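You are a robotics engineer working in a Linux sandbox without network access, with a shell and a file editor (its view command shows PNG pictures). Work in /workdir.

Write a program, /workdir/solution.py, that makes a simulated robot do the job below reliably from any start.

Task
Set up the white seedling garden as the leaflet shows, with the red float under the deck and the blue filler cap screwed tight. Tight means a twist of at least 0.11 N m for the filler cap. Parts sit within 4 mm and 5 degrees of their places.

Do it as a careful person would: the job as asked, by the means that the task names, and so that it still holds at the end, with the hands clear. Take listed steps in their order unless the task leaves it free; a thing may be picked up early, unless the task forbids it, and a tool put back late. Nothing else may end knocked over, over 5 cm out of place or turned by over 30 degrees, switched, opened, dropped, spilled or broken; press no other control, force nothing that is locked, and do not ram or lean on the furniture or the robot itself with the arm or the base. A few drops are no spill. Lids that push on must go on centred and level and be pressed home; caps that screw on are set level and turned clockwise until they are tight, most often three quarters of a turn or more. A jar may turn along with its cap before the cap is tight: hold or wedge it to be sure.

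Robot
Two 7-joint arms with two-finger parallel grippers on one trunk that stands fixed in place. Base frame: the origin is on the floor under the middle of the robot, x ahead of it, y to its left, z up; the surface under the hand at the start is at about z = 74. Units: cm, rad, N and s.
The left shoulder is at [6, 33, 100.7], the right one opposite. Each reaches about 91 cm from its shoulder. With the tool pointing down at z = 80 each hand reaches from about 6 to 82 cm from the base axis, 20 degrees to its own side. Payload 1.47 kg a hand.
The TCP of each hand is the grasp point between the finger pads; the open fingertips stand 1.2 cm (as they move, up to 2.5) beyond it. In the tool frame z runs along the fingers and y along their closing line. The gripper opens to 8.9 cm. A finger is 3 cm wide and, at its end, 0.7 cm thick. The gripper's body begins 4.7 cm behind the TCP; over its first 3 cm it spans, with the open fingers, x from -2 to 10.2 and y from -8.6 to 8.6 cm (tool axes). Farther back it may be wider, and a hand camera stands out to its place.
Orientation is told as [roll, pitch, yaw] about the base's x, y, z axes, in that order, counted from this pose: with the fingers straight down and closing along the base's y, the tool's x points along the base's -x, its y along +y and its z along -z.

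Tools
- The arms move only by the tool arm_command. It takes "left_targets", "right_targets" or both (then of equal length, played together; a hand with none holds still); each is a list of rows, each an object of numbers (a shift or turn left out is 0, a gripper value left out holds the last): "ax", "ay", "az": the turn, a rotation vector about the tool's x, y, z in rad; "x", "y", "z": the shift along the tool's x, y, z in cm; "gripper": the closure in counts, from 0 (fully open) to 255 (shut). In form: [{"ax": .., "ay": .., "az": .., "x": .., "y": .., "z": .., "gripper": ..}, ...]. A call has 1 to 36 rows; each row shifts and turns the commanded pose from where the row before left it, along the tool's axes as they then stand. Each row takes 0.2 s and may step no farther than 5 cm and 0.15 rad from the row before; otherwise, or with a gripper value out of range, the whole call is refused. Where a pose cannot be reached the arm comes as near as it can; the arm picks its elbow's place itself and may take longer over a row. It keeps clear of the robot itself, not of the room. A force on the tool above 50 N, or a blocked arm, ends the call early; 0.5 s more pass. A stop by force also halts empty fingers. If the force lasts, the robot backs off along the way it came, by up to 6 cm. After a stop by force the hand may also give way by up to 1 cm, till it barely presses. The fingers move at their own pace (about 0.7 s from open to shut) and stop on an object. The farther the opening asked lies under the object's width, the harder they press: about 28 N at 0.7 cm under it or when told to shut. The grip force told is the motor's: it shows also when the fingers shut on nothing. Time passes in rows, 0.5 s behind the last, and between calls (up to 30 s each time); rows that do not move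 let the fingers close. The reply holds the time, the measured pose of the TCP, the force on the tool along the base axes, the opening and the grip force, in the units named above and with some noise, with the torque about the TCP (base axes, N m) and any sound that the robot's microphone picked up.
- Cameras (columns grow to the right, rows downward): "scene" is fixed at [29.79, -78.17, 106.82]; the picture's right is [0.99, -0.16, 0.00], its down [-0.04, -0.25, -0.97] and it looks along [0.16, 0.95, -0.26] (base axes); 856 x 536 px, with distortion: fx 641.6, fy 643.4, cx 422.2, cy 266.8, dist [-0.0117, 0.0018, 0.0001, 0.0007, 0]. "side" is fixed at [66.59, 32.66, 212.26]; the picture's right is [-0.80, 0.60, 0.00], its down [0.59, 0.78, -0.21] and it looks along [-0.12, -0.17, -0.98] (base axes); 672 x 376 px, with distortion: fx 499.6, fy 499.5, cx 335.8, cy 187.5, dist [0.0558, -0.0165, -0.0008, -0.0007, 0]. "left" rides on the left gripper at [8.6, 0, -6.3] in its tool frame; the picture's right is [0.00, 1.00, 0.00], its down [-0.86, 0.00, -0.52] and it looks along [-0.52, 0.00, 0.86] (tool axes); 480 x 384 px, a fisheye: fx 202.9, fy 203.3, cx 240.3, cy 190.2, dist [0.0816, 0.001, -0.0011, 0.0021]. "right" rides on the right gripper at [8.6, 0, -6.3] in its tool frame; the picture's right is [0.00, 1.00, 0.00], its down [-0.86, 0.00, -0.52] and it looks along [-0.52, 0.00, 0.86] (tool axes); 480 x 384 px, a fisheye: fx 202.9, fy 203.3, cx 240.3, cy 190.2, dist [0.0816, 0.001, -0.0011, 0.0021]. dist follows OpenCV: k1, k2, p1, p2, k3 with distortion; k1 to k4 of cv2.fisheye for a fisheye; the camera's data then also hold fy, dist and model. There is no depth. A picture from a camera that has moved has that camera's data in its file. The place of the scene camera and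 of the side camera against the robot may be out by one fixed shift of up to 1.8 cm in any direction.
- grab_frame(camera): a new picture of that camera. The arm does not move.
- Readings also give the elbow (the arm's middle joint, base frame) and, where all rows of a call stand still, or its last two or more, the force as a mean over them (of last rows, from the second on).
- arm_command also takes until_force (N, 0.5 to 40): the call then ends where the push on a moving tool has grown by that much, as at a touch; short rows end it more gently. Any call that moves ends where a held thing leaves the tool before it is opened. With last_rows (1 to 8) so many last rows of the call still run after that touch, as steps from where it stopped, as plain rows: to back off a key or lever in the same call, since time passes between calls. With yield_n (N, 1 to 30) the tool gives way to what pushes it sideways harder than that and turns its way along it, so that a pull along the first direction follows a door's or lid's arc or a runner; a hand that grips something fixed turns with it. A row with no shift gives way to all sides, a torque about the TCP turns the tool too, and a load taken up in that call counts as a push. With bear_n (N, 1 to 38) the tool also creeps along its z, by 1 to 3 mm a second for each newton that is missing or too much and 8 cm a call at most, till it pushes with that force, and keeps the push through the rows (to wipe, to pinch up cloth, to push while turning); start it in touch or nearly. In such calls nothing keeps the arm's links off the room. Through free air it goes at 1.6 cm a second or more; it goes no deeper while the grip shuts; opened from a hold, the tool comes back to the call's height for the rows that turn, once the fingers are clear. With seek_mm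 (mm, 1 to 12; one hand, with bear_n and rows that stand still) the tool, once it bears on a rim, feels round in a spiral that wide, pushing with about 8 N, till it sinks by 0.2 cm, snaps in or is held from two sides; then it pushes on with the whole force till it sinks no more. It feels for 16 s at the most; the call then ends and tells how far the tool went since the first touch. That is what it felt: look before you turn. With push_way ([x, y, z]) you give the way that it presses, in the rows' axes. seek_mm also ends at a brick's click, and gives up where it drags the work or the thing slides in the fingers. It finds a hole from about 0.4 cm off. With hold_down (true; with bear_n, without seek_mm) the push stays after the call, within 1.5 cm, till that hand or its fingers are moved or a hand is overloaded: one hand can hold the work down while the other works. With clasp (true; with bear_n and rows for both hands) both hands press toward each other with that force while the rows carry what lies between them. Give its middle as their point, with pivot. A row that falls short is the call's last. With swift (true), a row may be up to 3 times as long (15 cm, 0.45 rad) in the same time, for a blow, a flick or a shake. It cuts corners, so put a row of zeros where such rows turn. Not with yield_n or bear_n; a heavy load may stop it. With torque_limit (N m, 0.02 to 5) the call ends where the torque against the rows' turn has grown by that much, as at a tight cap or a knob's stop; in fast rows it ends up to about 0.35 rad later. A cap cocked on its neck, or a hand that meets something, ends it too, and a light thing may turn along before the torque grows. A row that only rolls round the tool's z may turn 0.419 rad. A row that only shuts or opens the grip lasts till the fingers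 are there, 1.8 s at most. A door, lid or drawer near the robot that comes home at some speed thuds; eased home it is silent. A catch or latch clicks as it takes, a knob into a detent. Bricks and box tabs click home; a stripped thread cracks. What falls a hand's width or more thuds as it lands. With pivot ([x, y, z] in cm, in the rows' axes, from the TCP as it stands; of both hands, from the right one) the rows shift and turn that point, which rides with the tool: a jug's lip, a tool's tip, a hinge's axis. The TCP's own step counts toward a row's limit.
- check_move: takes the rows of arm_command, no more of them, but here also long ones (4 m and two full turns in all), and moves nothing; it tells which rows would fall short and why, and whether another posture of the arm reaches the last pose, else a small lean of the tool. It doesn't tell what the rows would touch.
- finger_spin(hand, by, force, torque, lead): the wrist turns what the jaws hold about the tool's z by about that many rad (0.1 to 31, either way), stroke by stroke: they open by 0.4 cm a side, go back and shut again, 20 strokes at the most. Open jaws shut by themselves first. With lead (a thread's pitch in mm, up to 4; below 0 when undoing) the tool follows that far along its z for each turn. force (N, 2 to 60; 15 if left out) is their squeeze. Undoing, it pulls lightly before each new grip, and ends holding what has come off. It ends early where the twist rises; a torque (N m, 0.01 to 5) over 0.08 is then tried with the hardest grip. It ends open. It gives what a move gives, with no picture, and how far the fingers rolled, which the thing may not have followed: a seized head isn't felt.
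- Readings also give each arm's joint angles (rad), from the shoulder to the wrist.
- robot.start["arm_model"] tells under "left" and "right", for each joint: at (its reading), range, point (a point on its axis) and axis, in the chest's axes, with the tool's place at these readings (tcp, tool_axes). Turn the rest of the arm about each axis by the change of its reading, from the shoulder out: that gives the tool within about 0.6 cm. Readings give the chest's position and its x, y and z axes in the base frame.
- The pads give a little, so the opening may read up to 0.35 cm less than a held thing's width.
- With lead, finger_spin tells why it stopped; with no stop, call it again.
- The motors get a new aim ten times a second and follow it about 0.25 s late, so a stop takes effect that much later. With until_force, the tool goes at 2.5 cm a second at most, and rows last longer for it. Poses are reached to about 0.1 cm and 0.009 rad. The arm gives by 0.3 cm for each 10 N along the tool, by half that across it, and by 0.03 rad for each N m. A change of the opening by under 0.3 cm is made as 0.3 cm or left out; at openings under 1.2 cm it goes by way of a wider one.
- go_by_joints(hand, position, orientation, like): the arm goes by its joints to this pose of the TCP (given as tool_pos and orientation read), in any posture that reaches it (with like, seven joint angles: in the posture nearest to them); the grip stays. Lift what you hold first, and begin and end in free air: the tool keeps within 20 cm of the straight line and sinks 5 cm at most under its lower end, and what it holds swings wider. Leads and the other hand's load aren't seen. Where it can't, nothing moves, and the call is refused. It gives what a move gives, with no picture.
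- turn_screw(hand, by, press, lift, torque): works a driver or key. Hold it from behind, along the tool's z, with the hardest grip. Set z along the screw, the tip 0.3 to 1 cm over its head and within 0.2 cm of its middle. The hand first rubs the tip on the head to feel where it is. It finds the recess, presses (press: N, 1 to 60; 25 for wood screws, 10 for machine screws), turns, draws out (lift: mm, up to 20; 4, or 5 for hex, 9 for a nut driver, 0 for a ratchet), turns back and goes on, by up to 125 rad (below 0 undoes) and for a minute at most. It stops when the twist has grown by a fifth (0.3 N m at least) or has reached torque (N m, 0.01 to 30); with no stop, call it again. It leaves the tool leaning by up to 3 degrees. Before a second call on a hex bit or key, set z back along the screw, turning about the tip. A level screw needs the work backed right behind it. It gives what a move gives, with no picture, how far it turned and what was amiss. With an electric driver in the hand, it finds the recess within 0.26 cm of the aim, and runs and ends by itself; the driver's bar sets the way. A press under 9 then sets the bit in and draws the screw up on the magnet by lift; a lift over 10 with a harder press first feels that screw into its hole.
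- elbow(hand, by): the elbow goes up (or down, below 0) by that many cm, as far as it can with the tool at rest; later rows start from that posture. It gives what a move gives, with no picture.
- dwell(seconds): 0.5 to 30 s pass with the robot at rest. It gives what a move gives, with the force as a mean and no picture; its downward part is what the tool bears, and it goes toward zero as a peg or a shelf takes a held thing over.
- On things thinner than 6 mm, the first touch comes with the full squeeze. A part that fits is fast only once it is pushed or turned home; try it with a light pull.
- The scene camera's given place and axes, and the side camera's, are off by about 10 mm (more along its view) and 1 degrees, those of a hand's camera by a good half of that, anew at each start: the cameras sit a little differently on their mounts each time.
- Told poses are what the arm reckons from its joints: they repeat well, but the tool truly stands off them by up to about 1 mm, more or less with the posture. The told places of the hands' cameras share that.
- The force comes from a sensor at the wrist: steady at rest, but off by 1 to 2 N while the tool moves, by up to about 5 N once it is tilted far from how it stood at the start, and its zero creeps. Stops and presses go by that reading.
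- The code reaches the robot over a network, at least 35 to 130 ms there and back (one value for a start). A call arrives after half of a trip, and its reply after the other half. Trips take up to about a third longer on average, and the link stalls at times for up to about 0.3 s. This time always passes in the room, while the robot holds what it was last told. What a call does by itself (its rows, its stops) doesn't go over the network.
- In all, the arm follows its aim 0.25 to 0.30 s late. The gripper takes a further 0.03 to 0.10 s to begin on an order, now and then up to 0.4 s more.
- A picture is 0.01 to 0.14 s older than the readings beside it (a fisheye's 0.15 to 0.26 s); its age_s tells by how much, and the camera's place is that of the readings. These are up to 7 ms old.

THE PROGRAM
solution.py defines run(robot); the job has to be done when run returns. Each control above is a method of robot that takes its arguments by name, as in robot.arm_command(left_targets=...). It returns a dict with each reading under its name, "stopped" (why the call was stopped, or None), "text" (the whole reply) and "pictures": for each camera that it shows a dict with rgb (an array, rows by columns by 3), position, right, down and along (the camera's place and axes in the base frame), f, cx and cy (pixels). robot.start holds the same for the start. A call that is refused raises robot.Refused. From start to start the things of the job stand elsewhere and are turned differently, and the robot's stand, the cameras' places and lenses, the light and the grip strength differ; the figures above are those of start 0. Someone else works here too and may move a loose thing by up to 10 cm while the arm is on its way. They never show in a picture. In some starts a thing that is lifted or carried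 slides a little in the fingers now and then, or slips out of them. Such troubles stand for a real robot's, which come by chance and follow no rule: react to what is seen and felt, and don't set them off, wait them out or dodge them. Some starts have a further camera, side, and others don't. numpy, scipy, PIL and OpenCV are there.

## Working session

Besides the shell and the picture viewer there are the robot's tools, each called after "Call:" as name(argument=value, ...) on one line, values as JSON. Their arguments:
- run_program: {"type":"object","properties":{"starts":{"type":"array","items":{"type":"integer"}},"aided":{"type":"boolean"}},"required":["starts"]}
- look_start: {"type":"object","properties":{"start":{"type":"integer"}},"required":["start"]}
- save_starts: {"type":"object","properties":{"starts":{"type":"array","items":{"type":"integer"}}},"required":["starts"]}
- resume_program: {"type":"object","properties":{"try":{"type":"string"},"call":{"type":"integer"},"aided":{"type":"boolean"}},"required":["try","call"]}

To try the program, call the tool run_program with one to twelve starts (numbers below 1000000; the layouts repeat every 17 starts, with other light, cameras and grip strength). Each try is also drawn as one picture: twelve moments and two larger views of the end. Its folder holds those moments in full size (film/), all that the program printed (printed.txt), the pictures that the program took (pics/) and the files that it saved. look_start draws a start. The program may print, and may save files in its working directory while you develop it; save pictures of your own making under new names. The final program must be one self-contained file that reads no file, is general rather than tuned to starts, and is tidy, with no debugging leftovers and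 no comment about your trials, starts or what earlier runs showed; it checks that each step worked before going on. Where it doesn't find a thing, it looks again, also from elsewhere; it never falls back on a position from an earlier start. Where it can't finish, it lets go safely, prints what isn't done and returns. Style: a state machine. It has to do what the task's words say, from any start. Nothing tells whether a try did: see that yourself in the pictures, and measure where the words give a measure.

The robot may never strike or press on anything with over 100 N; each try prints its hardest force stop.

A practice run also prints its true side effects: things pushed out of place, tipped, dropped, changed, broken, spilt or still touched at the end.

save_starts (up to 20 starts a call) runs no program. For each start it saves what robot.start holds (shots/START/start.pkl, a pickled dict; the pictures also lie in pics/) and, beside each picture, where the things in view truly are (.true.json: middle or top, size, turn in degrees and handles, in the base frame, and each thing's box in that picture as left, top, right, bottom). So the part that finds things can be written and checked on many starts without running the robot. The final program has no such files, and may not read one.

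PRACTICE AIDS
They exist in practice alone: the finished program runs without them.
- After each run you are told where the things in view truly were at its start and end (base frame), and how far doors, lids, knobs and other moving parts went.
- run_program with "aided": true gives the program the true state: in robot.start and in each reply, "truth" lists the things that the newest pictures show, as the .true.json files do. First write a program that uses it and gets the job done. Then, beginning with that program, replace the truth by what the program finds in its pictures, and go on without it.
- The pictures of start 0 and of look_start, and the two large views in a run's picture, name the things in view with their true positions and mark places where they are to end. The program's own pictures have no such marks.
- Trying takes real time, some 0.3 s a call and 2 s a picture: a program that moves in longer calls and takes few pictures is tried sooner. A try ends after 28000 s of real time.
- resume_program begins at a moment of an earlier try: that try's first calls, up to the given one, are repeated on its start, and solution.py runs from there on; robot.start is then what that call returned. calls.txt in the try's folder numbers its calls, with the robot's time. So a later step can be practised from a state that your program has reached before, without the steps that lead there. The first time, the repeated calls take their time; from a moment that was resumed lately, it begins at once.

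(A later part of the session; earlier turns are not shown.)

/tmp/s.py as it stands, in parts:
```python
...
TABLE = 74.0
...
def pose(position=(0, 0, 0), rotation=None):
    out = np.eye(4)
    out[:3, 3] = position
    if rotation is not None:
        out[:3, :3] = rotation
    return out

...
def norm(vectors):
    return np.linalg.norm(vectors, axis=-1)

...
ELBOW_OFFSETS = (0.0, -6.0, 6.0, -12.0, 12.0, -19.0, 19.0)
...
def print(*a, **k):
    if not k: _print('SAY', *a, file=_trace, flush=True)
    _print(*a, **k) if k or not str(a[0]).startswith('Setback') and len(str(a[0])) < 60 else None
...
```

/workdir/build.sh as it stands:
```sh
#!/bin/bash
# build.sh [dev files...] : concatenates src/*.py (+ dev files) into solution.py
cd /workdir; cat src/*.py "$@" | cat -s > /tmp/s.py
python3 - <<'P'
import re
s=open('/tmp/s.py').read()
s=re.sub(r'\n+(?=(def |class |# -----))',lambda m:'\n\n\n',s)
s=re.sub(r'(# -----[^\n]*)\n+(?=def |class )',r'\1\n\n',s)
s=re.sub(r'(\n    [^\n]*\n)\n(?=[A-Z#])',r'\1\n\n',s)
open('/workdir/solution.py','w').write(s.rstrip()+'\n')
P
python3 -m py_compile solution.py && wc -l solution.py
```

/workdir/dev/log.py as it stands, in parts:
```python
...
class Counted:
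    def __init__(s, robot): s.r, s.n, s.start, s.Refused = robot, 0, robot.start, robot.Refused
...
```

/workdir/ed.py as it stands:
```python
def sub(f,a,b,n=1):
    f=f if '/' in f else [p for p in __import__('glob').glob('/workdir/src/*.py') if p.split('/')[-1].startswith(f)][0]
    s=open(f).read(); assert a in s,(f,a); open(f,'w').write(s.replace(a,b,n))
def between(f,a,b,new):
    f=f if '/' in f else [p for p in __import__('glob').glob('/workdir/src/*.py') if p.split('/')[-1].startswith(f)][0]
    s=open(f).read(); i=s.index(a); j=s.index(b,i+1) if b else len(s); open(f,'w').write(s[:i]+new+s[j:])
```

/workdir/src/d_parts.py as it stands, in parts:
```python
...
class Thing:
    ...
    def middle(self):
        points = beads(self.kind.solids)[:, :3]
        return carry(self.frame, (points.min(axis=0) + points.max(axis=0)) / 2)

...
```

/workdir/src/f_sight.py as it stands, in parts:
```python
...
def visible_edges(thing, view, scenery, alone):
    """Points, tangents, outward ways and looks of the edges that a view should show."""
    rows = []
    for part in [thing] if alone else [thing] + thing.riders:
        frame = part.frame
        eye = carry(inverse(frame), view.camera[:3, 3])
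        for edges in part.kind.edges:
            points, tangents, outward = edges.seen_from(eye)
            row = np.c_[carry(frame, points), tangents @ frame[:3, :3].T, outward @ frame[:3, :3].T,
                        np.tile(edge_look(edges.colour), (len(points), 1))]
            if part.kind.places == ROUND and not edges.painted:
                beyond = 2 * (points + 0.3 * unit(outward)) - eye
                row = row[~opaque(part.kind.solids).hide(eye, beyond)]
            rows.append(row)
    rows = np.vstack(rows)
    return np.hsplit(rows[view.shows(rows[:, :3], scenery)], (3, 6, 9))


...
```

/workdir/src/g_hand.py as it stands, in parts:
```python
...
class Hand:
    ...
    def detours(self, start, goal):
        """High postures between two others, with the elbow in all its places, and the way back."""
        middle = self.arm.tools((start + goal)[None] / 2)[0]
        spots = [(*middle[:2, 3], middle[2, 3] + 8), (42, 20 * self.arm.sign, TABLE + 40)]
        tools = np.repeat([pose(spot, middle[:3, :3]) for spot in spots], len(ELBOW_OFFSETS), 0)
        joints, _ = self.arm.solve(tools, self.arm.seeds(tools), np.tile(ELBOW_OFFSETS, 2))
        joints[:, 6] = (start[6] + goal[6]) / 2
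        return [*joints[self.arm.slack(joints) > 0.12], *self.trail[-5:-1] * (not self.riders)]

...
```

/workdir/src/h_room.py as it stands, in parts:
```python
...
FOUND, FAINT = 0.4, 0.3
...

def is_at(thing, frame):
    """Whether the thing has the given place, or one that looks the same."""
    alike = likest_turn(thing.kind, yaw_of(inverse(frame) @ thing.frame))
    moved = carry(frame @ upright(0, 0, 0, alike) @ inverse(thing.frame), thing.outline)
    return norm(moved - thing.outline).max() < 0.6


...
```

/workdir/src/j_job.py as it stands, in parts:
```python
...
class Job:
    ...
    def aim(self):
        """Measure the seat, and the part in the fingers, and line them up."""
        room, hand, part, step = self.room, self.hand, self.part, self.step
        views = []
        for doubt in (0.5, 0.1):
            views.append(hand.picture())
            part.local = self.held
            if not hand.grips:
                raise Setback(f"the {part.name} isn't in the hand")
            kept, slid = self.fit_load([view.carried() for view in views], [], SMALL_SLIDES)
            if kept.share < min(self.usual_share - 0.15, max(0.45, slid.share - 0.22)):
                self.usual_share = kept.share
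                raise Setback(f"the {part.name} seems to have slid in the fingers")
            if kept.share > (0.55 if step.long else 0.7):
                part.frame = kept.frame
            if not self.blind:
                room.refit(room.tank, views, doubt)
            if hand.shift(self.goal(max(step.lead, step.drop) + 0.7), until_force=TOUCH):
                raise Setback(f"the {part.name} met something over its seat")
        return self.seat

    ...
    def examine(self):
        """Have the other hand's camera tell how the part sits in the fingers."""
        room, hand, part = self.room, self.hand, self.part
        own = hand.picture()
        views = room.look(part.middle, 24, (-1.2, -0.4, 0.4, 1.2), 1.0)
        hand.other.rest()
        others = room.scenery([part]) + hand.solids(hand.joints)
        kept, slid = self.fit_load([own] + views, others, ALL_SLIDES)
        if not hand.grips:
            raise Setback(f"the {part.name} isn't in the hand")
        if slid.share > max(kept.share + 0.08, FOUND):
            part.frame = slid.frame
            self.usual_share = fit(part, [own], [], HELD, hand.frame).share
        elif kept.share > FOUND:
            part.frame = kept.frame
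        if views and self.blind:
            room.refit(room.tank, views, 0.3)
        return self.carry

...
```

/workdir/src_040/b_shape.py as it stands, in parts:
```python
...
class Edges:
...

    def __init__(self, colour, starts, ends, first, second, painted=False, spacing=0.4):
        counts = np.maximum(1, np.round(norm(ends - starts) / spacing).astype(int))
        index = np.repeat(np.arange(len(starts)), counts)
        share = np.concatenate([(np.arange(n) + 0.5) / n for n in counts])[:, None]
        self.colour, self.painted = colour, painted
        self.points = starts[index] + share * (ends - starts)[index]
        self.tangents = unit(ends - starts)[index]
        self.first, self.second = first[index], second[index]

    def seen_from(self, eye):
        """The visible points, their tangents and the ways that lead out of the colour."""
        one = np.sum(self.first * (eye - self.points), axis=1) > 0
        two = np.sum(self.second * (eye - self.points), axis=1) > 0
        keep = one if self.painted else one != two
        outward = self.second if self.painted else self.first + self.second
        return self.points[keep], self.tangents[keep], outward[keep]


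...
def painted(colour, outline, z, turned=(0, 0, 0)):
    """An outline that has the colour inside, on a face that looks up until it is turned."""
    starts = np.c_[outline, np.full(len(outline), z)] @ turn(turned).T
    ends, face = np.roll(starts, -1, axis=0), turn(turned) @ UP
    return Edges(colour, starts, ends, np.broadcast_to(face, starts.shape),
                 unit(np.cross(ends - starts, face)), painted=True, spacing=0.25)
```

```bash
cd /workdir && sed -n 814,1000p runs/041_start174/trace.txt | cut -c1-200
```

```text
[618] RELEASE t=904 off [   0.08    0.03    0.02    0.34    0.11 -179.89]
  arm  [59.37,10.04,85.65] m[-0.03 -0.01 -0.14] F [-0.6,0.3,0.1] T [-0.09,-0.08,0.01] w 3.2 g 0.0 el -16.8 1.0s 
  arm  [59.27,9.98,92.54] m[-0.1  -0.06 -0.11] F [-0.3,0.3,-0.2] T [-0.09,-0.04,0.0] w 3.2 g 0.1 el -17.1 1.4s 
[620] CHECK t=907
  pic 127
    fit tank 0.84 292 d [0.02 0.01 0.   0.   0.   0.08] e [-0.  -0.2  0. ]
    fit green marker 0.86 59 d [ 0.03  0.01 -0.01  0.03 -0.01  0.14] e [-0.1 -0.2 -0. ]
    fit green marker 0.85 57 d [ 0.07  0.01 -0.   -0.03 -1.3   1.62] e [-0.  -0.1 -0. ]
[622] CHOOSE t=908
[622] APPROACH t=908 purple marker [ 57.84 -21.98] right tilt 0.00
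  arm  [59.29,9.98,92.58] m[-0.08 -0.06 -0.07] F [-0.4,-0.1,0.1] T [-0.03,-0.06,0.01] w 3.78 g 0.1 el -17.1 1.3s 
  go right [ 57.84 -21.98  89.29] q [ 0.23  0.27 -0.02  1.92  0.01  0.95  0.27] dq 0.02 dp 0.09 w 3.78 2.0s 
  pic 128
    fit rack 0.77 497 d [-0.02 -0.01  0.    0.    0.    0.14]
    fit purple marker 0.93 64 d [ 0.03  0.    0.    0.    0.   -0.  ] e [-0.  -0.2 -0. ]
[626] GRASP t=912
  arm  [57.88,-21.97,87.85] m[0.03 0.01 0.06] F [0.1,0.2,0.5] T [-0.06,-0.01,0.01] w 3.78 g 0.1 el -30.11 1.0s 
  arm {'until_force': 4.0} [57.89,-21.95,83.82] m[0.04 0.03 0.03] F [-0.4,0.3,0.2] T [-0.09,-0.05,0.01] w 3.78 g 0.1 el -29.7 2.2s 
  pic 129
    fit rack 0.74 883 d [-0.01  0.    0.    0.    0.   -0.02]
    fit purple marker 0.92 122 d [ 0.  0. -0.  0.  0.  0.] e [-0.1 -0.2 -0. ]
  arm {'until_force': 4.0} [57.9,-21.98,80.34] m[ 0.05 -0.    0.05] F [0.0,0.0,0.0] T [-0.05,-0.01,0.01] w 3.78 g 0.0 el -29.41 2.2s 
  pic 130
    fit rack 0.73 1207 d [ 0. -0.  0.  0.  0. -0.]
    fit purple marker 0.92 181 d [-0.01  0.   -0.    0.    0.    0.01] e [-0.1 -0.2 -0. ]
  arm  [57.87,-22.0,80.31] m[ 0.03 -0.02  0.02] F [-0.5,0.1,0.1] T [-0.06,-0.07,0.01] w 3.78 g 0.0 el -29.41 1.0s 
  arm  [57.88,-22.0,80.33] m[ 0.04 -0.02  0.04] F [-0.2,0.4,0.7] T [-0.06,-0.06,0.01] w 2.42 g 27.7 el -29.41 1.2s 
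  arm  [57.85,-22.03,89.38] m[-0.03 -0.03  0.05] F [-0.5,0.0,-0.3] T [-0.04,-0.07,0.0] w 2.42 g 27.6 el -30.22 1.4s 
[636] CARRY t=923
  go right [ 58.44 -13.63  89.58] q [ 0.32  0.36  0.04  1.78 -0.01  1.    0.39] dq 0.04 dp 0.05 w 2.42 1.0s 
  go right [59.07 -5.24 89.81] q [ 0.47  0.5   0.02  1.57 -0.01  1.08  0.47] dq 0.02 dp 0.11 w 2.42 1.0s 
  go right [59.7   3.15 90.03] q [ 0.59  0.67  0.    1.28 -0.    1.18  0.54] dq 0.01 dp 0.08 w 2.42 1.9s 
[639] AIM t=927
  pic 131
    fit purple marker 0.78 39 d [-0.02  0.04 -0.01 -0.05 -0.03 -0.  ] e [-0.1 -0.  -0. ]
    fit tank 0.84 294 d [ 0.02 -0.03  0.    0.    0.   -0.06] e [-0.  -0.2  0. ]
  arm {'until_force': 4.0} [59.72,3.19,87.72] m[-0.01  0.03  0.  ] F [-0.4,0.1,-0.1] T [-0.06,-0.06,0.0] w 2.42 g 27.4 el -20.29 2.4s 
  pic 132
    fit purple marker 0.74 72 d [-0.03  0.05 -0.02 -0.06 -0.12 -0.01] e [-0.  -0.1  0. ]
    best purple marker 0.78 76 d [ 0.17  0.05 -0.17 -0.05 -1.2  -0.  ] lean 0.02 e [ 0.1 -0.1  0.2]
    fit tank 0.78 522 d [-0.02 -0.01  0.    0.    0.    0.01] e [-0.  -0.2  0. ]
  arm {'until_force': 4.0} [59.73,3.18,87.72] m[0.   0.02 0.  ] F [-0.6,0.3,0.1] T [-0.09,-0.09,0.01] w 2.42 g 28.0 el -20.29 1.2s 
[645] SEAT t=933
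  arm {'until_force': 4.0} [59.78,3.18,85.8] m[0.05 0.02 0.38] F [0.0,0.2,0.8] T [-0.06,-0.03,0.01] w 2.42 g 27.6 el -20.11 3.3s stopped in row 12d): the force on the tool changed by as much as was as
  arm {'bear_n': 5} [59.8,3.2,85.8] m[0.02 0.02 0.  ] F [0.2,0.4,3.7] T [-0.09,-0.07,0.01] w 2.42 g 28.2 el -20.1 2.2s 
  arm  [59.82,3.21,85.8] m[0.02 0.01 0.  ] F [-0.3,0.4,2.7] T [-0.13,-0.04,0.01] w 2.42 g 27.8 el -20.1 0.8s 
[648] RELEASE t=939 off [  0.1    0.04  -0.02  -0.08   0.09 179.97]
  arm  [59.77,3.19,85.66] m[-0.05 -0.02 -0.14] F [-0.2,0.1,0.1] T [-0.06,-0.03,0.01] w 3.2 g 0.0 el -20.1 0.9s 
  arm  [59.65,3.1,92.49] m[-0.12 -0.09 -0.17] F [-0.5,0.1,-0.3] T [-0.07,-0.06,0.01] w 3.2 g 0.0 el -20.7 1.4s 
[650] CHECK t=941
  pic 133
    fit tank 0.82 275 d [-0.02  0.03  0.    0.    0.   -0.01] e [-0.1 -0.2  0. ]
    fit purple marker 0.81 56 d [ 0.04 -0.   -0.02 -0.07 -0.15  0.09] e [-0.1 -0.2 -0. ]
    fit purple marker 0.88 59 d [ 0.14 -0.   -0.09 -0.23 -5.21  1.26] e [-0.  -0.2 -0.1]
[652] CHOOSE t=942
[652] APPROACH t=942 yellow marker [ 47.83 -21.36] right tilt 0.00
  arm  [59.68,3.11,92.53] m[-0.09 -0.08 -0.13] F [-0.4,0.1,0.0] T [-0.06,-0.06,0.01] w 3.78 g 0.0 el -20.7 1.3s 
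  go right [ 47.83 -21.36  89.29] q [ 0.37 -0.02 -0.1   2.29 -0.    0.87  0.34] dq 0.10 dp 0.07 w 3.78 2.0s 
  pic 134
    fit rack 0.79 323 d [-0.04 -0.05  0.    0.    0.   -0.03]
    fit yellow marker 0.83 58 d [0.04 0.01 0.   0.   0.   0.01] e [-0.1 -0.1 -0. ]
[656] GRASP t=947
  arm  [47.82,-21.43,87.8] m[-0.01 -0.02  0.01] F [-0.5,0.2,0.1] T [-0.07,-0.08,0.01] w 3.78 g 0.2 el -31.61 0.9s 
  arm {'until_force': 4.0} [47.84,-21.39,83.79] m[ 0.01  0.02 -0.  ] F [-0.2,0.4,0.1] T [-0.11,-0.04,0.0] w 3.78 g 0.0 el -30.71 2.2s 
  pic 135
    fit rack 0.81 621 d [ 0.   -0.    0.    0.    0.    0.03]
    fit yellow marker 0.87 115 d [ 0.    0.01 -0.    0.    0.   -0.  ] e [-0.1 -0.1 -0. ]
  arm {'until_force': 4.0} [47.79,-21.39,80.32] m[-0.04  0.02  0.03] F [-0.3,0.2,0.0] T [-0.08,-0.04,0.01] w 3.78 g 0.0 el -30.41 2.1s 
  pic 136
    fit rack 0.80 864 d [ 0.01 -0.    0.    0.    0.    0.  ]
    fit yellow marker 0.88 173 d [-0.01  0.01 -0.    0.    0.   -0.01] e [-0.1 -0.1 -0. ]
  arm  [47.83,-21.42,80.34] m[-0.   -0.02  0.05] F [-0.4,0.0,-0.1] T [-0.05,-0.07,0.01] w 3.78 g 0.1 el -30.41 1.0s 
  arm  [47.84,-21.42,80.37] m[ 0.01 -0.02  0.08] F [-0.2,0.5,0.7] T [-0.1,-0.05,0.01] w 2.42 g 27.9 el -30.41 1.2s 
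  arm  [47.8,-21.44,89.39] m[-0.04 -0.02  0.02] F [-0.2,0.3,0.1] T [-0.11,-0.03,0.01] w 2.42 g 27.4 el -31.82 1.4s 
[666] CARRY t=958
  go right [ 51.89 -15.49  89.6 ] q [ 0.3   0.15  0.07  2.07 -0.01  0.92  0.4 ] dq 0.05 dp 0.08 w 2.42 1.1s 
  go right [55.94 -9.58 89.84] q [ 0.42  0.34  0.02  1.81 -0.01  0.99  0.43] dq 0.01 dp 0.08 w 2.42 1.1s 
  go right [59.99 -3.66 90.07] q [ 0.47  0.55  0.04  1.49 -0.03  1.11  0.47] dq 0.04 dp 0.05 w 2.42 1.1s 
[669] AIM t=961
  pic 137
    fit yellow marker 0.82 43 d [-0.01  0.06 -0.01 -0.07  0.04 -0.  ] e [-0.  -0.1  0. ]
    fit tank 0.74 242 d [0.03 0.02 0.   0.   0.   0.02] e [-0.  -0.2  0. ]
  arm {'until_force': 4.0} [60.05,-3.58,87.75] m[ 0.03  0.   -0.01] F [-0.3,0.0,0.2] T [-0.04,-0.04,0.01] w 2.42 g 27.8 el -23.7 1.7s 
  pic 138
    fit yellow marker 0.87 87 d [-0.01  0.07 -0.01 -0.09  0.04 -0.01] e [ 0.  -0.1  0. ]
    fit tank 0.70 430 d [-0.01  0.01  0.    0.    0.    0.02] e [-0.  -0.1  0. ]
  arm {'until_force': 4.0} [60.05,-3.58,87.78] m[ 0.03 -0.03  0.02] F [-0.3,0.2,0.2] T [-0.07,-0.04,0.01] w 2.42 g 27.1 el -23.7 1.0s 
[675] SEAT t=966
  arm {'until_force': 4.0} [60.03,-3.53,85.86] m[0.01 0.02 0.4 ] F [0.0,0.1,0.3] T [-0.05,-0.02,0.01] w 2.42 g 27.7 el -23.19 3.0s stopped in row 12d): the force on the tool changed by as much as was 
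  arm {'bear_n': 5} [60.08,-3.5,85.85] m[ 0.05  0.03 -0.01] F [-0.9,-1.1,5.6] T [-0.14,0.02,0.01] w 2.42 g 27.9 el -23.09 2.2s 
  arm  [60.07,-3.5,85.86] m[-0.01  0.    0.01] F [-0.6,0.0,1.0] T [-0.07,-0.04,0.01] w 2.42 g 27.6 el -23.09 0.8s 
[678] RELEASE t=972 off [   0.05    0.03    0.      0.07   -0.32 -179.84]
  arm  [60.06,-3.51,85.83] m[-0.01 -0.01 -0.03] F [-0.2,0.1,0.1] T [-0.07,-0.02,0.01] w 3.2 g 0.0 el -23.09 1.0s 
  arm  [59.99,-3.59,92.66] m[-0.07 -0.08 -0.17] F [-0.4,0.1,-0.7] T [-0.09,-0.06,0.01] w 3.2 g 0.1 el -23.89 1.4s 
[680] CHECK t=974
  pic 139
    fit tank 0.73 237 d [ 0.02 -0.04  0.    0.    0.   -0.  ] e [-0.  -0.2  0. ]
  go right [57.29  7.11 94.09] q [ 0.73  0.59  0.02  1.32 -0.28  1.16 -1.75] dq 0.05 dp 0.02 w 3.2 3.7s 
  arm  [57.32,7.09,94.11] m[ 0.03 -0.02  0.02] F [0.1,0.3,-0.2] T [-0.09,0.0,0.0] w 7.96 g 0.0 el -19.08 1.1s 
  pic 140
  go right [59.26 -2.58 94.09] q [0.49 0.34 0.   1.74 0.15 0.83 2.59] dq 0.03 dp 0.03 w 7.96 5.7s 
  pic 141
    fit tank 0.64 686 d [-0.02  0.04  0.    0.    0.    0.  ] e [-0.  -0.1  0. ]
    fit yellow marker 0.89 176 d [ 0.01  0.04 -0.05 -0.03 -0.08  0.03] e [-0.1 -0.1 -0.1]
    fit yellow marker 0.89 175 d [ 0.02  0.04 -0.06  0.02 -0.24  0.11] e [-0.1 -0.1 -0.1]
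[689] CHOOSE t=988
[689] APPROACH t=988 post at the float's end [ 64.3  -25.08] right tilt 0.38
  arm  [59.29,-2.58,94.1] m[0.03 0.   0.01] F [-0.2,0.2,0.1] T [-0.09,-0.01,0.0] w 3.2 g 0.2 el -26.1 3.7s 
  go right [ 64.03 -24.53 100.37] q [ 0.35  0.31 -0.08  1.59 -0.38  1.19  1.51] dq 0.04 dp 0.08 w 3.2 2.1s 
  pic 142
    fit rack 0.69 336 d [-0.04 -0.05  0.    0.    0.   -0.02]
    fit post 0.63 60 d [-0.07 -0.02 -0.    0.    0.   -0.  ]
[693] GRASP t=995
  arm  [63.93,-24.6,98.93] m[ 0.01 -0.    0.06] F [-0.1,0.2,0.0] T [-0.07,-0.02,0.01] w 3.2 g 0.0 el -28.58 0.9s 
  arm {'until_force': 4.0} [63.93,-24.62,94.9] m[ 0.01 -0.02  0.03] F [-0.2,0.3,0.1] T [-0.07,-0.04,0.02] w 3.2 g 0.1 el -28.4 2.2s 
  pic 143
    fit rack 0.73 653 d [0.01 0.01 0.   0.   0.   0.07]
    fit post 0.67 125 d [ 0.02 -0.07 -0.    0.    0.   -0.  ]
  arm {'until_force': 4.0} [63.98,-24.72,91.36] m[ 0.02 -0.07 -0.01] F [0.1,0.3,-0.1] T [-0.09,0.01,0.01] w 3.2 g 0.1 el -28.1 2.2s 
  pic 144
    fit rack 0.74 929 d [ 0.   -0.    0.    0.    0.    0.02]
    fit post 0.69 193 d [ 0.01 -0.03 -0.    0.    0.   -0.  ]
  arm  [63.97,-24.7,91.4] m[-0.01 -0.02  0.03] F [-0.2,0.1,0.0] T [-0.07,-0.04,0.02] w 3.2 g 0.0 el -28.2 1.1s 
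  arm {'until_force': 3} [64.35,-25.46,91.94] m[0.   0.01 0.01] F [0.0,0.6,0.0] T [-0.12,-0.01,0.0] w 3.2 g 0.1 el -28.21 1.0s 
HOOK slide post at the float's end [-0.99  0.    0.17  0.   -1.03  0.  ]
  arm  [64.36,-25.47,91.95] m[ 0.01 -0.    0.02] F [0.1,0.1,-0.2] T [-0.07,-0.04,0.02] w 1.36 g 27.6 el -28.21 1.2s 
  arm  [64.33,-25.43,100.92] m[-0.03  0.04 -0.03] F [-0.2,0.3,-0.8] T [-0.11,-0.04,0.02] w 1.4 g 28.0 el -28.69 1.4s 
[704] CARRY t=1007
  go right [ 63.76 -25.5  107.29] q [ 0.35  0.28 -0.09  1.44 -0.37  1.35  1.45] dq 0.00 dp 0.05 w 1.4 1.2s 
  go right [ 63.16 -25.58 113.62] q [ 0.36  0.3  -0.09  1.24 -0.36  1.52  1.39] dq 0.00 dp 0.07 w 1.4 1.0s 
  go right [ 62.56 -25.66 119.95] q [ 0.36  0.39 -0.1   0.93 -0.36  1.74  1.31] dq 0.00 dp 0.06 w 1.4 1.2s 
  go right [ 62.5  -16.69 116.06] q [ 0.42  0.28  0.    1.23 -0.35  1.47  1.12] dq 0.08 dp 0.09 w 1.4 1.1s 
  go right [ 62.44  -7.72 112.16] q [ 0.56  0.28 -0.05  1.35 -0.28  1.24  0.86] dq 0.01 dp 0.04 w 1.4 1.1s 
  go right [ 62.37   1.25 108.26] q [ 0.62  0.37 -0.02  1.35 -0.19  1.09  0.55] dq 0.02 dp 0.05 w 1.4 1.1s 
  go right [ 62.31  10.22 104.37] q [ 0.69  0.55 -0.02  1.2  -0.07  1.02  0.22] dq 0.01 dp 0.14 w 1.4 1.2s 
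  go right [ 62.25  19.18 100.47] q [ 0.73  0.87  0.02  0.78  0.03  1.12 -0.1 ] dq 0.01 dp 0.02 w 1.36 1.3s 
[712] AIM t=1016
  pic 145
    fit post 0.44 35 d [-0.   -0.06  0.01  0.17 -0.1   0.06]
    best post 0.59 60 d [ 1.17  0.07  1.12 -0.21  0.37 -0.04] lean 0.01
SAY Setback: the post seems to have slid in the fingers
[714] RECOVER t=1017
  arm {'until_force': 8} [62.28,19.23,103.43] m[ 0.02  0.03 -0.02] F [-0.2,0.3,-0.6] T [-0.08,-0.02,-0.02] w 1.36 g 28.1 el -14.71 2.0s 
[715] EXAMINE t=1019
  pic 146
  go left [ 58.55  28.4  106.64] q [-0.13  0.02  0.05  1.83  0.46  1.17  1.78] dq 0.04 dp 0.02 w 7.96 5.3s 
  pic 147
  go left [ 56.89  27.41 106.64] q [-0.11 -0.1   0.07  1.98  0.45  1.04  1.99] dq 0.11 dp 0.09 w 7.96 1.2s 
  pic 148
  go left [ 30.  32. 114.] q [ 0.03 -0.75  0.01  2.17  0.    1.73 -2.1 ] dq 0.01 dp 0.08 w 7.96 5.9s 
  go left [ 51.08  21.19 104.5 ] q [ 0.73 -0.49 -0.44  2.49 -0.62  0.51 -2.54] dq 0.01 dp 0.10 w 7.96 2.2s 
  pic 149
  go left [ 30.  32. 114.] q [ 0.03 -0.76  0.01  2.17  0.01  1.73 -2.11] dq 0.02 dp 0.07 w 7.96 2.3s 
    fit post 0.42 163 d [-0.12 -0.02 -0.06  0.02 -0.57  0.01]
    best post 0.77 285 d [-1.38 -0.04  0.    0.08 -1.23  0.04] lean 0.02
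    fit post 0.71 50 d [-0.01 -0.03  0.01  0.13 -0.18  0.06]
[728] CARRY t=1040
  go right [ 58.1   15.3  102.97] q [ 0.72  0.55  0.02  1.25  0.03  0.97 -0.09] dq 0.01 dp 0.03 w 1.36 7.3s 
  go right [ 53.95  11.34 102.48] q [ 0.72  0.32  0.02  1.6   0.03  0.84 -0.09] dq 0.01 dp 0.03 w 1.36 1.4s 
  go right [ 49.81   7.37 101.99] q [ 0.71  0.12  0.03  1.88  0.04  0.75 -0.09] dq 0.02 dp 0.02 w 1.36 1.1s 
  go right [ 45.66   3.4  101.5 ] q [ 0.7  -0.07  0.03  2.12  0.04  0.69 -0.08] dq 0.03 dp 0.03 w 1.36 1.2s 
  go right [ 41.52  -0.57 101.01] q [ 0.7  -0.26  0.03  2.32  0.04  0.68 -0.08] dq 0.03 dp 0.07 w 1.36 1.0s 
[733] PUT_DOWN t=1052
  arm  [41.52,-0.6,94.07] m[ 0.   -0.03  0.03] F [-0.1,-0.1,0.0] T [-0.05,0.01,0.01] w 1.36 g 27.8 el -32.49 1.0s 
  arm {'until_force': 4.0} [41.55,-0.54,91.02] m[0.03 0.03 0.98] F [-0.1,0.1,0.1] T [-0.08,-0.03,0.01] w 1.36 g 27.9 el -31.3 3.1s stopped in row 13d): the force on the tool changed by as much as was 
  arm  [41.56,-0.54,91.02] m[0.01 0.   0.  ] F [-0.2,0.0,0.5] T [-0.09,-0.02,0.01] w 1.36 g 27.9 el -31.3 0.8s 
  arm  [41.56,-0.55,91.01] m[ 0.   -0.01 -0.01] F [-0.1,0.2,0.0] T [-0.09,-0.01,0.0] w 2.18 g 0.0 el -31.3 1.2s 
  arm  [41.51,-0.6,98.06] m[-0.05 -0.05  0.05] F [-0.4,0.2,0.0] T [-0.08,-0.03,-0.02] w 2.18 g 0.1 el -33.6 1.4s 
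[738] CHOOSE t=1060
[738] SEARCH t=1060
  go right [33.33  3.82 96.74] q [ 0.87 -0.04  0.07  2.08 -0.01  1.09 -1.65] dq 0.04 dp 0.04 w 2.18 2.6s 
  arm  [33.33,3.84,96.75] m[0.   0.02 0.01] F [-0.1,0.4,0.0] T [-0.11,-0.01,0.02] w 8.0 g 0.1 el -29.6 1.4s 
  pic 150
  go right [32.81 -4.88 96.74] q [ 1.46 -0.33 -0.59  2.32 -0.21  1.1  -2.6 ] dq 0.03 dp 0.07 w 8.0 2.0s 
  pic 151
  go right [45.14 -9.11 96.74] q [ 0.69 -0.03 -0.14  2.08  0.    1.1   1.65] dq 0.13 dp 0.03 w 8.0 5.6s 
  pic 152
    best post 0.82 308 d [ 0.18  0.01 -0.18  0.11  0.3  -0.  ] lean 0.00
    find post lean 0.0 z 74 11[58.5 -1.5] 8[ 68.5 -10.9] 8[40.2  0. ]
    find post lean 1.6 z 75 51[ 73.3 -47.9] 26[ 74.9 -12.6] 26[75.2 -4.1]
    find post lean 0.0 z 80 5[59.4 -5.7]
    find post lean 1.6 z 81 6[58.6  8.9] 4[59.8 -5.1] 3[ 64.7 -13.5]
  go right [38.48  0.33 94.9 ] q [ 0.77  0.    0.03  2.09 -0.01  1.04 -1.78] dq 0.11 dp 0.05 w 8.0 9.4s 
  pic 153
  go right [38.32 -2.36 94.9 ] q [ 2.39 -0.73 -1.36  2.12 -0.75  1.29 -2.25] dq 0.03 dp 0.11 w 8.0 2.8s 
  pic 154
  go right [42.13 -3.67 94.9 ] q [ 0.97  0.01 -0.29  2.09  0.01  1.05  1.77] dq 0.17 dp 0.04 w 8.0 5.4s 
```

```bash
cd /workdir && n=$(grep -n "HOOK slide lamp bar" runs/041_start174/trace.txt | cut -d: -f1); sed -n "$n,\$p" runs/041_start174/trace.txt | cut -c1-190 | grep -v "^  go \|^  pic" | head -130
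```

```text
HOOK slide lamp bar [-0.56 -0.01  0.58 -0.12 -8.71  0.12]
  arm  [51.31,4.36,78.57] m[-0.03 -0.   -0.08] F [-0.5,0.3,-0.9] T [-0.09,-0.09,0.02] w 4.21 g 27.9 el 25.69 2.5s 
  arm  [51.27,4.34,87.59] m[-0.04 -0.02  0.02] F [-0.6,0.3,-2.7] T [-0.09,-0.08,0.03] w 4.21 g 28.4 el 27.49 1.4s 
[847] CARRY t=1224
[851] AIM t=1228
    fit lamp bar 0.68 57 d [-0.02  0.02  0.59  0.01 -5.98 -0.22]
    best lamp bar 0.72 62 d [ 1.1   0.04  0.9  -0.38 -7.42  0.12] lean 0.13
  arm {'until_force': 4.0} [63.56,3.6,99.12] m[ 0.04  0.16 -0.05] F [-2.0,2.8,-2.6] T [-0.01,0.05,-0.23] w 4.21 g 27.3 el 24.3 1.5s 
    fit lamp bar 0.75 126 d [-0.02 -0.01  0.59  0.17 -5.85 -0.15]
  arm {'until_force': 4.0} [63.5,3.52,99.12] m[ 0.01  0.08 -0.04] F [-2.4,3.8,-2.0] T [0.0,0.04,-0.24] w 4.21 g 26.9 el 24.19 0.9s 
[857] SEAT t=1233
  arm {'until_force': 4.0} [63.38,3.41,98.03] m[-0.11 -0.03  1.67] F [-2.6,2.3,-2.2] T [-0.07,0.02,-0.28] w 4.21 g 27.7 el 24.3 2.4s stopped in row 9 : the force on the tool changed by as mu
  arm {'bear_n': 8,'seek_mm': 4} [63.89,3.42,97.94] m[ 0.51  0.01 -0.09] F [-5.3,7.4,5.9] T [-0.04,0.09,-0.48] w 4.21 g 27.7 el 24.3 17.2s 
     ! [('the left tool went since the first touch', [0.43, 0.04, -0.09])]
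  arm  [63.74,3.01,97.72] m[-0.15 -0.41 -0.22] F [-3.3,2.6,-1.6] T [-0.16,-0.02,-0.36] w 4.21 g 28.3 el 24.2 0.8s 
  arm  [63.79,2.95,100.84] m[ 0.05 -0.06 -0.12] F [-0.7,0.1,-2.9] T [-0.06,-0.12,0.02] w 4.21 g 27.6 el 24.09 1.9s 
[861] EXAMINE t=1255
    fit lamp bar 0.41 221 d [-0.02  0.04  0.11  0.28 -2.55  0.66]
    best lamp bar 0.47 255 d [-0.62  0.03  0.03  0.23 -2.58  0.67] lean 0.05
    fit tank 0.33 355 d [ 0.15 -0.66  0.    0.    0.    0.92] e [1.4 0.2 0. ]
SAY Setback: the tank isn't where it was
[870] RECOVER t=1264
  arm {'until_force': 8} [63.83,2.91,103.84] m[ 0.05 -0.03  0.  ] F [-0.8,0.2,-3.1] T [-0.09,-0.14,0.03] w 4.21 g 27.5 el 23.82 6.5s 
[871] SEARCH t=1271
    best tank 0.34 472 d [ 0.6   1.04  0.87  0.99  1.53 -0.42] lean 0.03 e [2.3 0.3 0.9]
    find tank lean 0.0 z 74 321[62.1  2.3]
    best tank 0.65 1671 d [-0.02  0.03 -0.02  0.28  0.16  0.01] lean 0.01 e [-0.1 -0.2 -0. ]
    best tank 0.65 1654 d [-0.02 -0.02  0.02 -0.21  0.25 -0.  ] lean 0.00 e [-0.1 -0.2  0. ]
    PIN tank True [62.13  2.32 77.27] lean 0.00  e [-0.1 -0.2  0. ]
[888] EXAMINE t=1304
    fit lamp bar 0.36 197 d [-0.04  0.05  0.06  0.04 -0.01  0.01]
    best lamp bar 0.41 224 d [-0.56  0.05 -0.01  0.11 -0.    0.04] lean 0.05
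    fit tank 0.69 736 d [0.02 0.07 0.   0.   0.   0.15] e [-0.1 -0.1  0. ]
[897] CARRY t=1314
[898] AIM t=1320
    fit lamp bar 0.93 81 d [-0.    0.01  0.12 -0.03  0.12  0.  ]
  arm {'until_force': 4.0} [62.2,2.28,99.33] m[-0.01 -0.01 -0.07] F [0.0,0.3,-2.7] T [-0.1,-0.01,0.02] w 4.21 g 27.4 el 24.71 1.6s 
    fit lamp bar 0.87 148 d [-0.    0.    0.09 -0.03  0.2   0.01]
  arm {'until_force': 4.0} [62.21,2.29,99.36] m[ 0.    0.   -0.01] F [-0.2,0.2,-2.8] T [-0.09,-0.05,0.02] w 4.21 g 27.4 el 24.71 0.9s 
[904] SEAT t=1324
  arm {'until_force': 4.0} [62.19,2.31,97.8] m[-0.02  0.02  1.23] F [-0.1,-0.5,-0.4] T [0.13,-0.02,0.02] w 4.21 g 27.8 el 24.72 2.8s stopped in row 12): the force on the tool changed by as m
  arm {'bear_n': 8,'seek_mm': 4} [62.26,2.39,97.8] m[0.07 0.08 0.  ] F [0.1,-0.7,4.8] T [-0.23,-0.09,0.15] w 4.21 g 27.7 el 25.0 17.2s 
     ! [('the left tool went since the first touch', [0.02, 0.07, 0.0])]
  arm  [62.21,2.43,97.81] m[-0.05  0.04  0.01] F [0.1,-1.7,2.5] T [-0.06,-0.09,0.04] w 4.21 g 27.6 el 25.0 0.8s 
  arm  [62.22,2.5,100.78] m[ 0.01  0.07 -0.39] F [-0.3,0.3,-3.0] T [-0.09,-0.07,0.03] w 4.21 g 27.5 el 25.0 2.0s 
[908] AIM t=1347
    fit lamp bar 0.88 75 d [-0.    0.    0.1   0.11 -1.9  -0.11]
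  arm {'until_force': 4.0} [62.19,2.59,99.35] m[ 0.04  0.   -0.03] F [-0.4,-0.1,-2.7] T [-0.04,-0.08,0.05] w 4.21 g 27.4 el 25.41 1.3s 
    fit lamp bar 0.82 137 d [-0.    0.    0.03  0.29 -1.19 -0.3 ]
  arm {'until_force': 4.0} [62.2,2.57,99.27] m[ 0.04 -0.01 -0.04] F [-0.8,0.4,-2.9] T [-0.1,-0.14,0.05] w 4.21 g 27.1 el 25.28 1.0s 
[914] SEAT t=1352
  arm {'until_force': 4.0} [62.13,2.56,98.57] m[-0.03 -0.02  2.06] F [-0.3,0.4,-0.6] T [-0.37,-0.13,0.05] w 4.21 g 26.7 el 25.39 1.9s stopped in row 7 : the force on the tool changed by as m
  arm {'bear_n': 8,'seek_mm': 4} [62.23,2.62,98.58] m[0.1  0.06 0.01] F [-0.4,-0.2,5.8] T [-0.03,-0.08,0.11] w 4.21 g 27.2 el 25.49 17.2s 
     ! [('the left tool went since the first touch', [0.03, 0.08, 0.0])]
  arm  [62.22,2.61,98.58] m[-0.01 -0.01  0.  ] F [-0.5,0.7,2.0] T [-0.23,-0.13,0.05] w 4.21 g 27.5 el 25.39 0.7s 
  arm  [62.22,2.6,100.84] m[ 0.   -0.01 -0.27] F [-0.4,0.0,-3.0] T [-0.05,-0.08,0.03] w 4.21 g 27.3 el 25.4 1.8s 
[918] AIM t=1373
    fit lamp bar 0.87 74 d [-0.    0.02  0.04 -0.01 -0.33 -0.17]
  arm {'until_force': 4.0} [62.37,2.56,99.29] m[ 0.02  0.1  -0.03] F [-0.4,0.3,-2.5] T [-0.09,-0.08,0.03] w 4.21 g 27.5 el 25.19 1.3s 
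    fit lamp bar 0.87 145 d [-0.    0.01  0.05  0.03 -0.38 -0.14]
  arm {'until_force': 4.0} [62.36,2.56,99.31] m[ 0.02  0.1  -0.02] F [-0.4,0.1,-2.8] T [-0.07,-0.07,0.03] w 4.21 g 27.8 el 25.19 0.9s 
[924] SEAT t=1378
  arm {'until_force': 4.0} [62.39,2.52,98.58] m[0.05 0.06 2.05] F [-0.5,0.3,-0.5] T [-0.11,-0.1,0.04] w 4.21 g 27.7 el 25.31 2.1s stopped in row 8 : the force on the tool changed by as much 
  arm {'bear_n': 8,'seek_mm': 4} [62.41,2.63,98.55] m[ 0.02  0.11 -0.03] F [-0.6,-0.1,4.9] T [-0.06,-0.05,0.09] w 4.21 g 27.3 el 25.38 17.2s 
     ! [('the left tool went since the first touch', [0.04, 0.13, 0.0])]
  arm  [62.37,2.65,98.56] m[-0.04  0.02  0.01] F [-0.4,0.0,1.9] T [-0.09,-0.11,0.04] w 4.21 g 27.5 el 25.41 0.7s 
  arm  [62.33,2.69,100.82] m[-0.04  0.04 -0.31] F [-0.6,0.2,-2.9] T [-0.08,-0.1,0.04] w 4.21 g 27.3 el 25.41 1.8s 
[928] AIM t=1399
    fit lamp bar 0.94 80 d [-0.    0.01  0.1  -0.14 -0.34  0.05]
  arm {'until_force': 4.0} [62.05,2.41,99.44] m[ 0.01 -0.    0.06] F [-0.4,0.4,-2.8] T [-0.1,-0.07,0.05] w 4.21 g 27.4 el 25.41 1.2s 
    fit lamp bar 0.85 142 d [-0.    0.01  0.1  -0.1  -0.34  0.03]
  arm {'until_force': 4.0} [62.04,2.39,99.41] m[-0.   -0.02  0.03] F [-0.4,0.3,-2.9] T [-0.09,-0.07,0.04] w 4.21 g 27.4 el 25.39 0.8s 
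[934] SEAT t=1404
  arm {'until_force': 4.0} [62.06,2.37,98.55] m[ 0.02 -0.04  1.97] F [-0.3,0.1,-0.9] T [-0.08,-0.09,0.03] w 4.21 g 27.5 el 25.39 2.1s stopped in row 8 : the force on the tool changed by as m
  arm {'bear_n': 8,'seek_mm': 4} [62.23,2.32,98.54] m[ 0.17 -0.05 -0.01] F [-0.8,0.0,5.6] T [-0.11,-0.14,0.12] w 4.21 g 27.6 el 25.49 17.2s 
     ! [('the left tool went since the first touch', [0.13, -0.02, 0.0])]
  arm  [62.14,2.35,98.55] m[-0.09  0.03  0.01] F [-0.5,0.2,1.6] T [-0.07,-0.1,0.03] w 4.21 g 27.6 el 25.49 0.8s 
  arm  [62.18,2.38,100.87] m[ 0.04  0.03 -0.31] F [-0.6,0.1,-3.1] T [-0.08,-0.1,0.04] w 4.21 g 26.8 el 25.49 1.8s 
[938] AIM t=1425
    fit lamp bar 0.94 80 d [-0.    0.04  0.09 -0.32 -0.37 -0.  ]
  arm {'until_force': 4.0} [62.26,2.14,99.37] m[-0.01 -0.01  0.  ] F [-0.3,0.4,-2.6] T [-0.12,-0.07,0.04] w 4.21 g 27.2 el 25.3 1.2s 
    fit lamp bar 0.85 141 d [-0.    0.03  0.09 -0.26 -0.37 -0.  ]
  arm {'until_force': 4.0} [62.25,2.12,99.39] m[-0.02 -0.03  0.02] F [-0.6,0.3,-2.8] T [-0.1,-0.11,0.05] w 4.21 g 27.3 el 25.3 0.8s 
[944] SEAT t=1430
  arm {'until_force': 4.0} [62.28,2.18,96.98] m[0.01 0.03 0.41] F [-0.4,0.1,-0.8] T [-0.18,-0.11,0.04] w 4.21 g 27.3 el 25.4 4.0s stopped in row 15): the force on the tool changed by as much
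  arm {'bear_n': 8} [62.34,2.1,96.95] m[ 0.06 -0.08 -0.03] F [-0.2,0.1,7.1] T [-0.16,-0.12,0.02] w 4.21 g 27.7 el 25.31 2.2s 
  arm  [62.26,2.08,96.94] m[-0.08 -0.02 -0.01] F [0.0,0.1,1.8] T [-0.14,-0.09,0.03] w 4.21 g 27.8 el 25.31 0.7s 
[947] RELEASE t=1436 off [   0.38   -0.03   -0.03    0.28   -0.2  -179.87]
  arm  [62.26,2.08,96.94] m[0. 0. 0.] F [-0.2,0.3,-1.1] T [-0.08,-0.04,0.02] w 5.03 g 0.1 el 25.39 1.9s 
  arm  [62.26,2.09,103.63] m[ 0.    0.01 -0.31] F [-0.2,0.2,-1.5] T [-0.07,-0.06,0.03] w 5.03 g 0.0 el 25.2 1.4s 
[949] CHECK t=1440
    fit tank 0.77 285 d [ 0.09 -0.01  0.    0.    0.    0.12] e [ 0.  -0.1  0. ]
  arm  [50.77,3.67,98.26] m[ 0.02  0.01 -0.01] F [-0.6,0.4,-1.3] T [-0.08,-0.16,0.01] w 7.96 g 0.0 el 29.08 0.9s 
    fit tank 0.58 958 d [0.03 0.03 0.   0.   0.   0.06] e [ 0.1 -0.1  0. ]
    fit float 0.75 60 d [-0.04 -0.03 -0.04  0.17 -0.17 -0.  ] e [ 0.1 -0.1 -0.1]
    fit float 0.88 68 d [-0.26 -0.13 -0.27  1.25  2.77 -0.  ] e [-0.   0.  -0.3]
    fit green marker 0.75 144 d [-0.04 -0.02  0.02 -0.17  0.01  0.18] e [ 0.  -0.2  0. ]
    fit green marker 0.76 150 d [-0.14 -0.03  0.18 -0.96 -2.68 -3.65] e [-0.1 -0.2  0.2]
    fit purple marker 0.82 156 d [-0.25 -0.03 -0.17  0.24 -1.84 -0.15] e [-0.  -0.1 -0.2]
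    fit purple marker 0.87 167 d [-0.26 -0.03 -0.08  0.7  -5.55 -0.28] e [-0.  -0.1 -0.1]
    fit yellow marker 0.82 157 d [ 0.   -0.01 -0.    0.05 -0.09 -0.27] e [ 0.  -0.1 -0. ]
    fit yellow marker 0.82 155 d [ 0.03 -0.02 -0.   -0.29 -0.88 -2.03] e [ 0.1 -0.1 -0. ]
    fit post 0.92 98 d [-0.03  0.    0.   -0.04  0.04 -0.  ]
    fit post 0.92 97 d [-0.06  0.04  0.   -0.02  0.13  0.  ]
    fit post 0.79 86 d [-0.02 -0.03  0.   -0.01  0.    0.  ] e [-0.1 -0.1  0. ]
    fit post 0.79 86 d [-0.09 -0.15  0.    0.22  0.04  0.  ] e [-0.2 -0.   0. ]
    fit lamp bar 0.48 250 d [-0.09 -0.04  0.06 -0.   -0.05 -0.03]
    fit lamp bar 0.48 253 d [-0.11 -0.04  0.07  0.3  -0.08 -0.05]
[958] CHOOSE t=1448
[958] FINISH t=1448
SAY The garden is set up.
cpu 118.17906259
```

```bash
cd /workdir && python3 - <<'P'
import glob,re,numpy as np
for kind in ('deck','lamp bar'):
    rows=[]
    for f in sorted(glob.glob('runs/0[234]*_start*/trace.txt')):
        L=open(f).read().split('\n')
        if any('HOOK' in l for l in L): continue
        st=''
        for l in L:
            m=re.match(r'\[\d+\] (\w+)',l)
            if m: st=m[1]; first=True
            m=re.match(r'\s+fit %s ([\d.]+) (\d+) d \[([^\]]*)\]'%kind,l)
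            if m and st=='AIM':
                d=np.array(m[3].split(),float); rows.append((abs(d[2])+abs(d[4])*np.pi/180*(18 if 'bar' in kind else 15)+abs(d[3])*np.pi/180*(2 if 'bar' in kind else 9),f[5:18],m[1],d))
    rows.sort(key=lambda r:-r[0]); print(kind,len(rows),np.percentile([r[0] for r in rows],[50,80,90,95]).round(2))
    for r in rows[:14]: print('  ',round(r[0],2),*r[1:])
P
```

```text
deck 139 [0.09 0.13 0.16 0.35]
   1.09 040_start158/ 0.74 [-0.04 -0.15  0.45 -2.41 -1.01 -0.26]
   1.06 020_start64/t 0.61 [-0.1   0.    0.21  0.29  3.07 -0.27]
   1.05 040_start158/ 0.75 [-0.05 -0.13  0.47 -2.16 -0.92 -0.26]
   1.01 039_start149/ 0.67 [-0.02  0.23  0.3   2.91  0.96 -0.12]
   0.97 039_start149/ 0.63 [-0.05  0.21  0.31  2.68  0.92  0.01]
   0.53 020_start65/t 0.38 [-0.02  0.05  0.1  -0.16  1.53  0.05]
   0.46 020_start63/t 0.50 [-0.01 -0.05  0.16 -0.09 -1.1  -0.13]
   0.34 020_start63/t 0.47 [ 0.02 -0.06 -0.11  0.09  0.83  0.03]
   0.23 039_start150/ 0.61 [-0.08 -0.02  0.06 -0.07  0.61  0.16]
   0.18 032_start119/ 0.80 [-0.13  0.09  0.04  0.42 -0.3  -0.31]
   0.18 040_start163/ 0.74 [-0.04  0.08 -0.04 -0.74  0.1   0.35]
   0.18 028_start79/t 0.54 [ 0.07  0.13  0.03  0.47  0.29 -0.02]
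   0.17 039_start159/ 0.59 [ 0.01 -0.04 -0.07 -0.3  -0.22 -0.13]
   0.17 020_start64/t 0.70 [-0.04  0.05  0.    0.32  0.44 -0.2 ]
lamp bar 132 [0.17 0.22 0.3  0.48]
   1.08 028_start83/t 0.81 [ 0.   -0.07  0.28  0.54  2.48 -0.02]
   0.79 032_start118/ 0.64 [-0.   -0.04  0.39  0.2  -1.25  0.46]
   0.63 020_start69/t 0.66 [-0.01 -0.08  0.26  0.06 -1.18  0.06]
   0.63 032_start118/ 0.80 [-0.   -0.    0.6  -0.02  0.09  0.21]
   0.52 039_start148/ 0.19 [ 0.01 -0.03  0.1  -0.28  1.31 -0.27]
   0.51 040_start156/ 0.77 [ 0.   -0.09  0.19  0.58  0.94  0.34]
   0.48 020_start69/t 0.75 [-0.   -0.02  0.17  0.02  1.    0.24]
   0.47 020_start63/t 0.22 [ 0.04 -0.06  0.15  0.01 -1.01 -0.1 ]
   0.46 039_start148/ 0.18 [ 0.01 -0.03  0.07 -0.37  1.21 -0.31]
   0.35 032_start116/ 0.78 [-0.    0.09  0.29 -0.53 -0.14  0.29]
   0.33 032_start116/ 0.76 [-0.    0.08  0.26 -0.46 -0.17  0.29]
   0.31 039_start148/ 0.17 [ 0.01 -0.06  0.1  -0.04  0.67 -0.3 ]
   0.31 039_start159/ 0.82 [ 0.03 -0.05  0.3   0.01  0.02  0.01]
   0.3 039_start149/ 0.70 [ 0.04 -0.07  0.21 -0.13  0.28  0.15]
```

```bash
cd /workdir && python3 - <<'P'
from ed import *
sub('h','def is_at(thing, frame):','def is_at(thing, frame, within=0.6):')
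sub('h','return norm(moved - thing.outline).max() < 0.6','return norm(moved - thing.outline).max() < within')
sub('j','''            if kept.share < min(self.usual_share - 0.15, max(0.45, slid.share - 0.22)):
''','''            least = min(self.usual_share - 0.15, max(0.45, slid.share - 0.22))
            if kept.share < least or not is_at(part, kept.frame, 1.3):
''')
sub('j','if slid.share > max(kept.share + 0.08, FOUND):','if slid.share > max(1.1 * kept.share, FOUND):')
sub('b','def __init__(self, colour, starts, ends, first, second, painted=False, spacing=0.4):','def __init__(self, colour, starts, ends, first, second, is_painted=False, spacing=0.4):')
sub('b','self.colour, self.painted = colour, painted','self.colour, self.is_painted = colour, is_painted')
sub('b','keep = one if self.painted else','keep = one if self.is_painted else')
sub('b','outward = self.second if self.painted else','outward = self.second if self.is_painted else')
sub('b','face)), painted=True,','face)), is_painted=True,')
sub('f','not edges.painted:','not edges.is_painted:')
sub('g','''        spots = [(*middle[:2, 3], middle[2, 3] + 8), (42, 20 * self.arm.sign, TABLE + 40)]
        tools = np.repeat([pose(spot, middle[:3, :3]) for spot in spots], len(ELBOW_OFFSETS), 0)''','''        points = [(*middle[:2, 3], middle[2, 3] + 8), (42, 20 * self.arm.sign, TABLE + 40)]
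        tools = np.repeat([pose(point, middle[:3, :3]) for point in points], len(ELBOW_OFFSETS), 0)''')
P
grep -n "\.painted" src/*.py dev/*.py *.py | head; ./build.sh && python3 names.py; ./build.sh dev/log.py dev/drop.py
```

```text
solution.py:129:        self.colour, self.painted = colour, painted
solution.py:138:        keep = one if self.painted else one != two
solution.py:139:        outward = self.second if self.painted else self.first + self.second
solution.py:723:            if part.kind.places == ROUND and not edges.painted:
vis0.py:8:    self.key,self.painted=key,painted; self.points=starts[index]+share*(ends-starts)[index]; self.tangents=unit(ends-starts)[index]; self.first,self.second=first[index],second[index]
vis0.py:64:                keep=np.flatnonzero(one if e.painted else one!=two)
vis0.py:66:                O=e.second if e.painted else e.first+e.second
2111 solution.py
unused local score in spot
unused globals ['run']
unused methods ['__init__'] unread attrs []
long lines []
2355 solution.py
```

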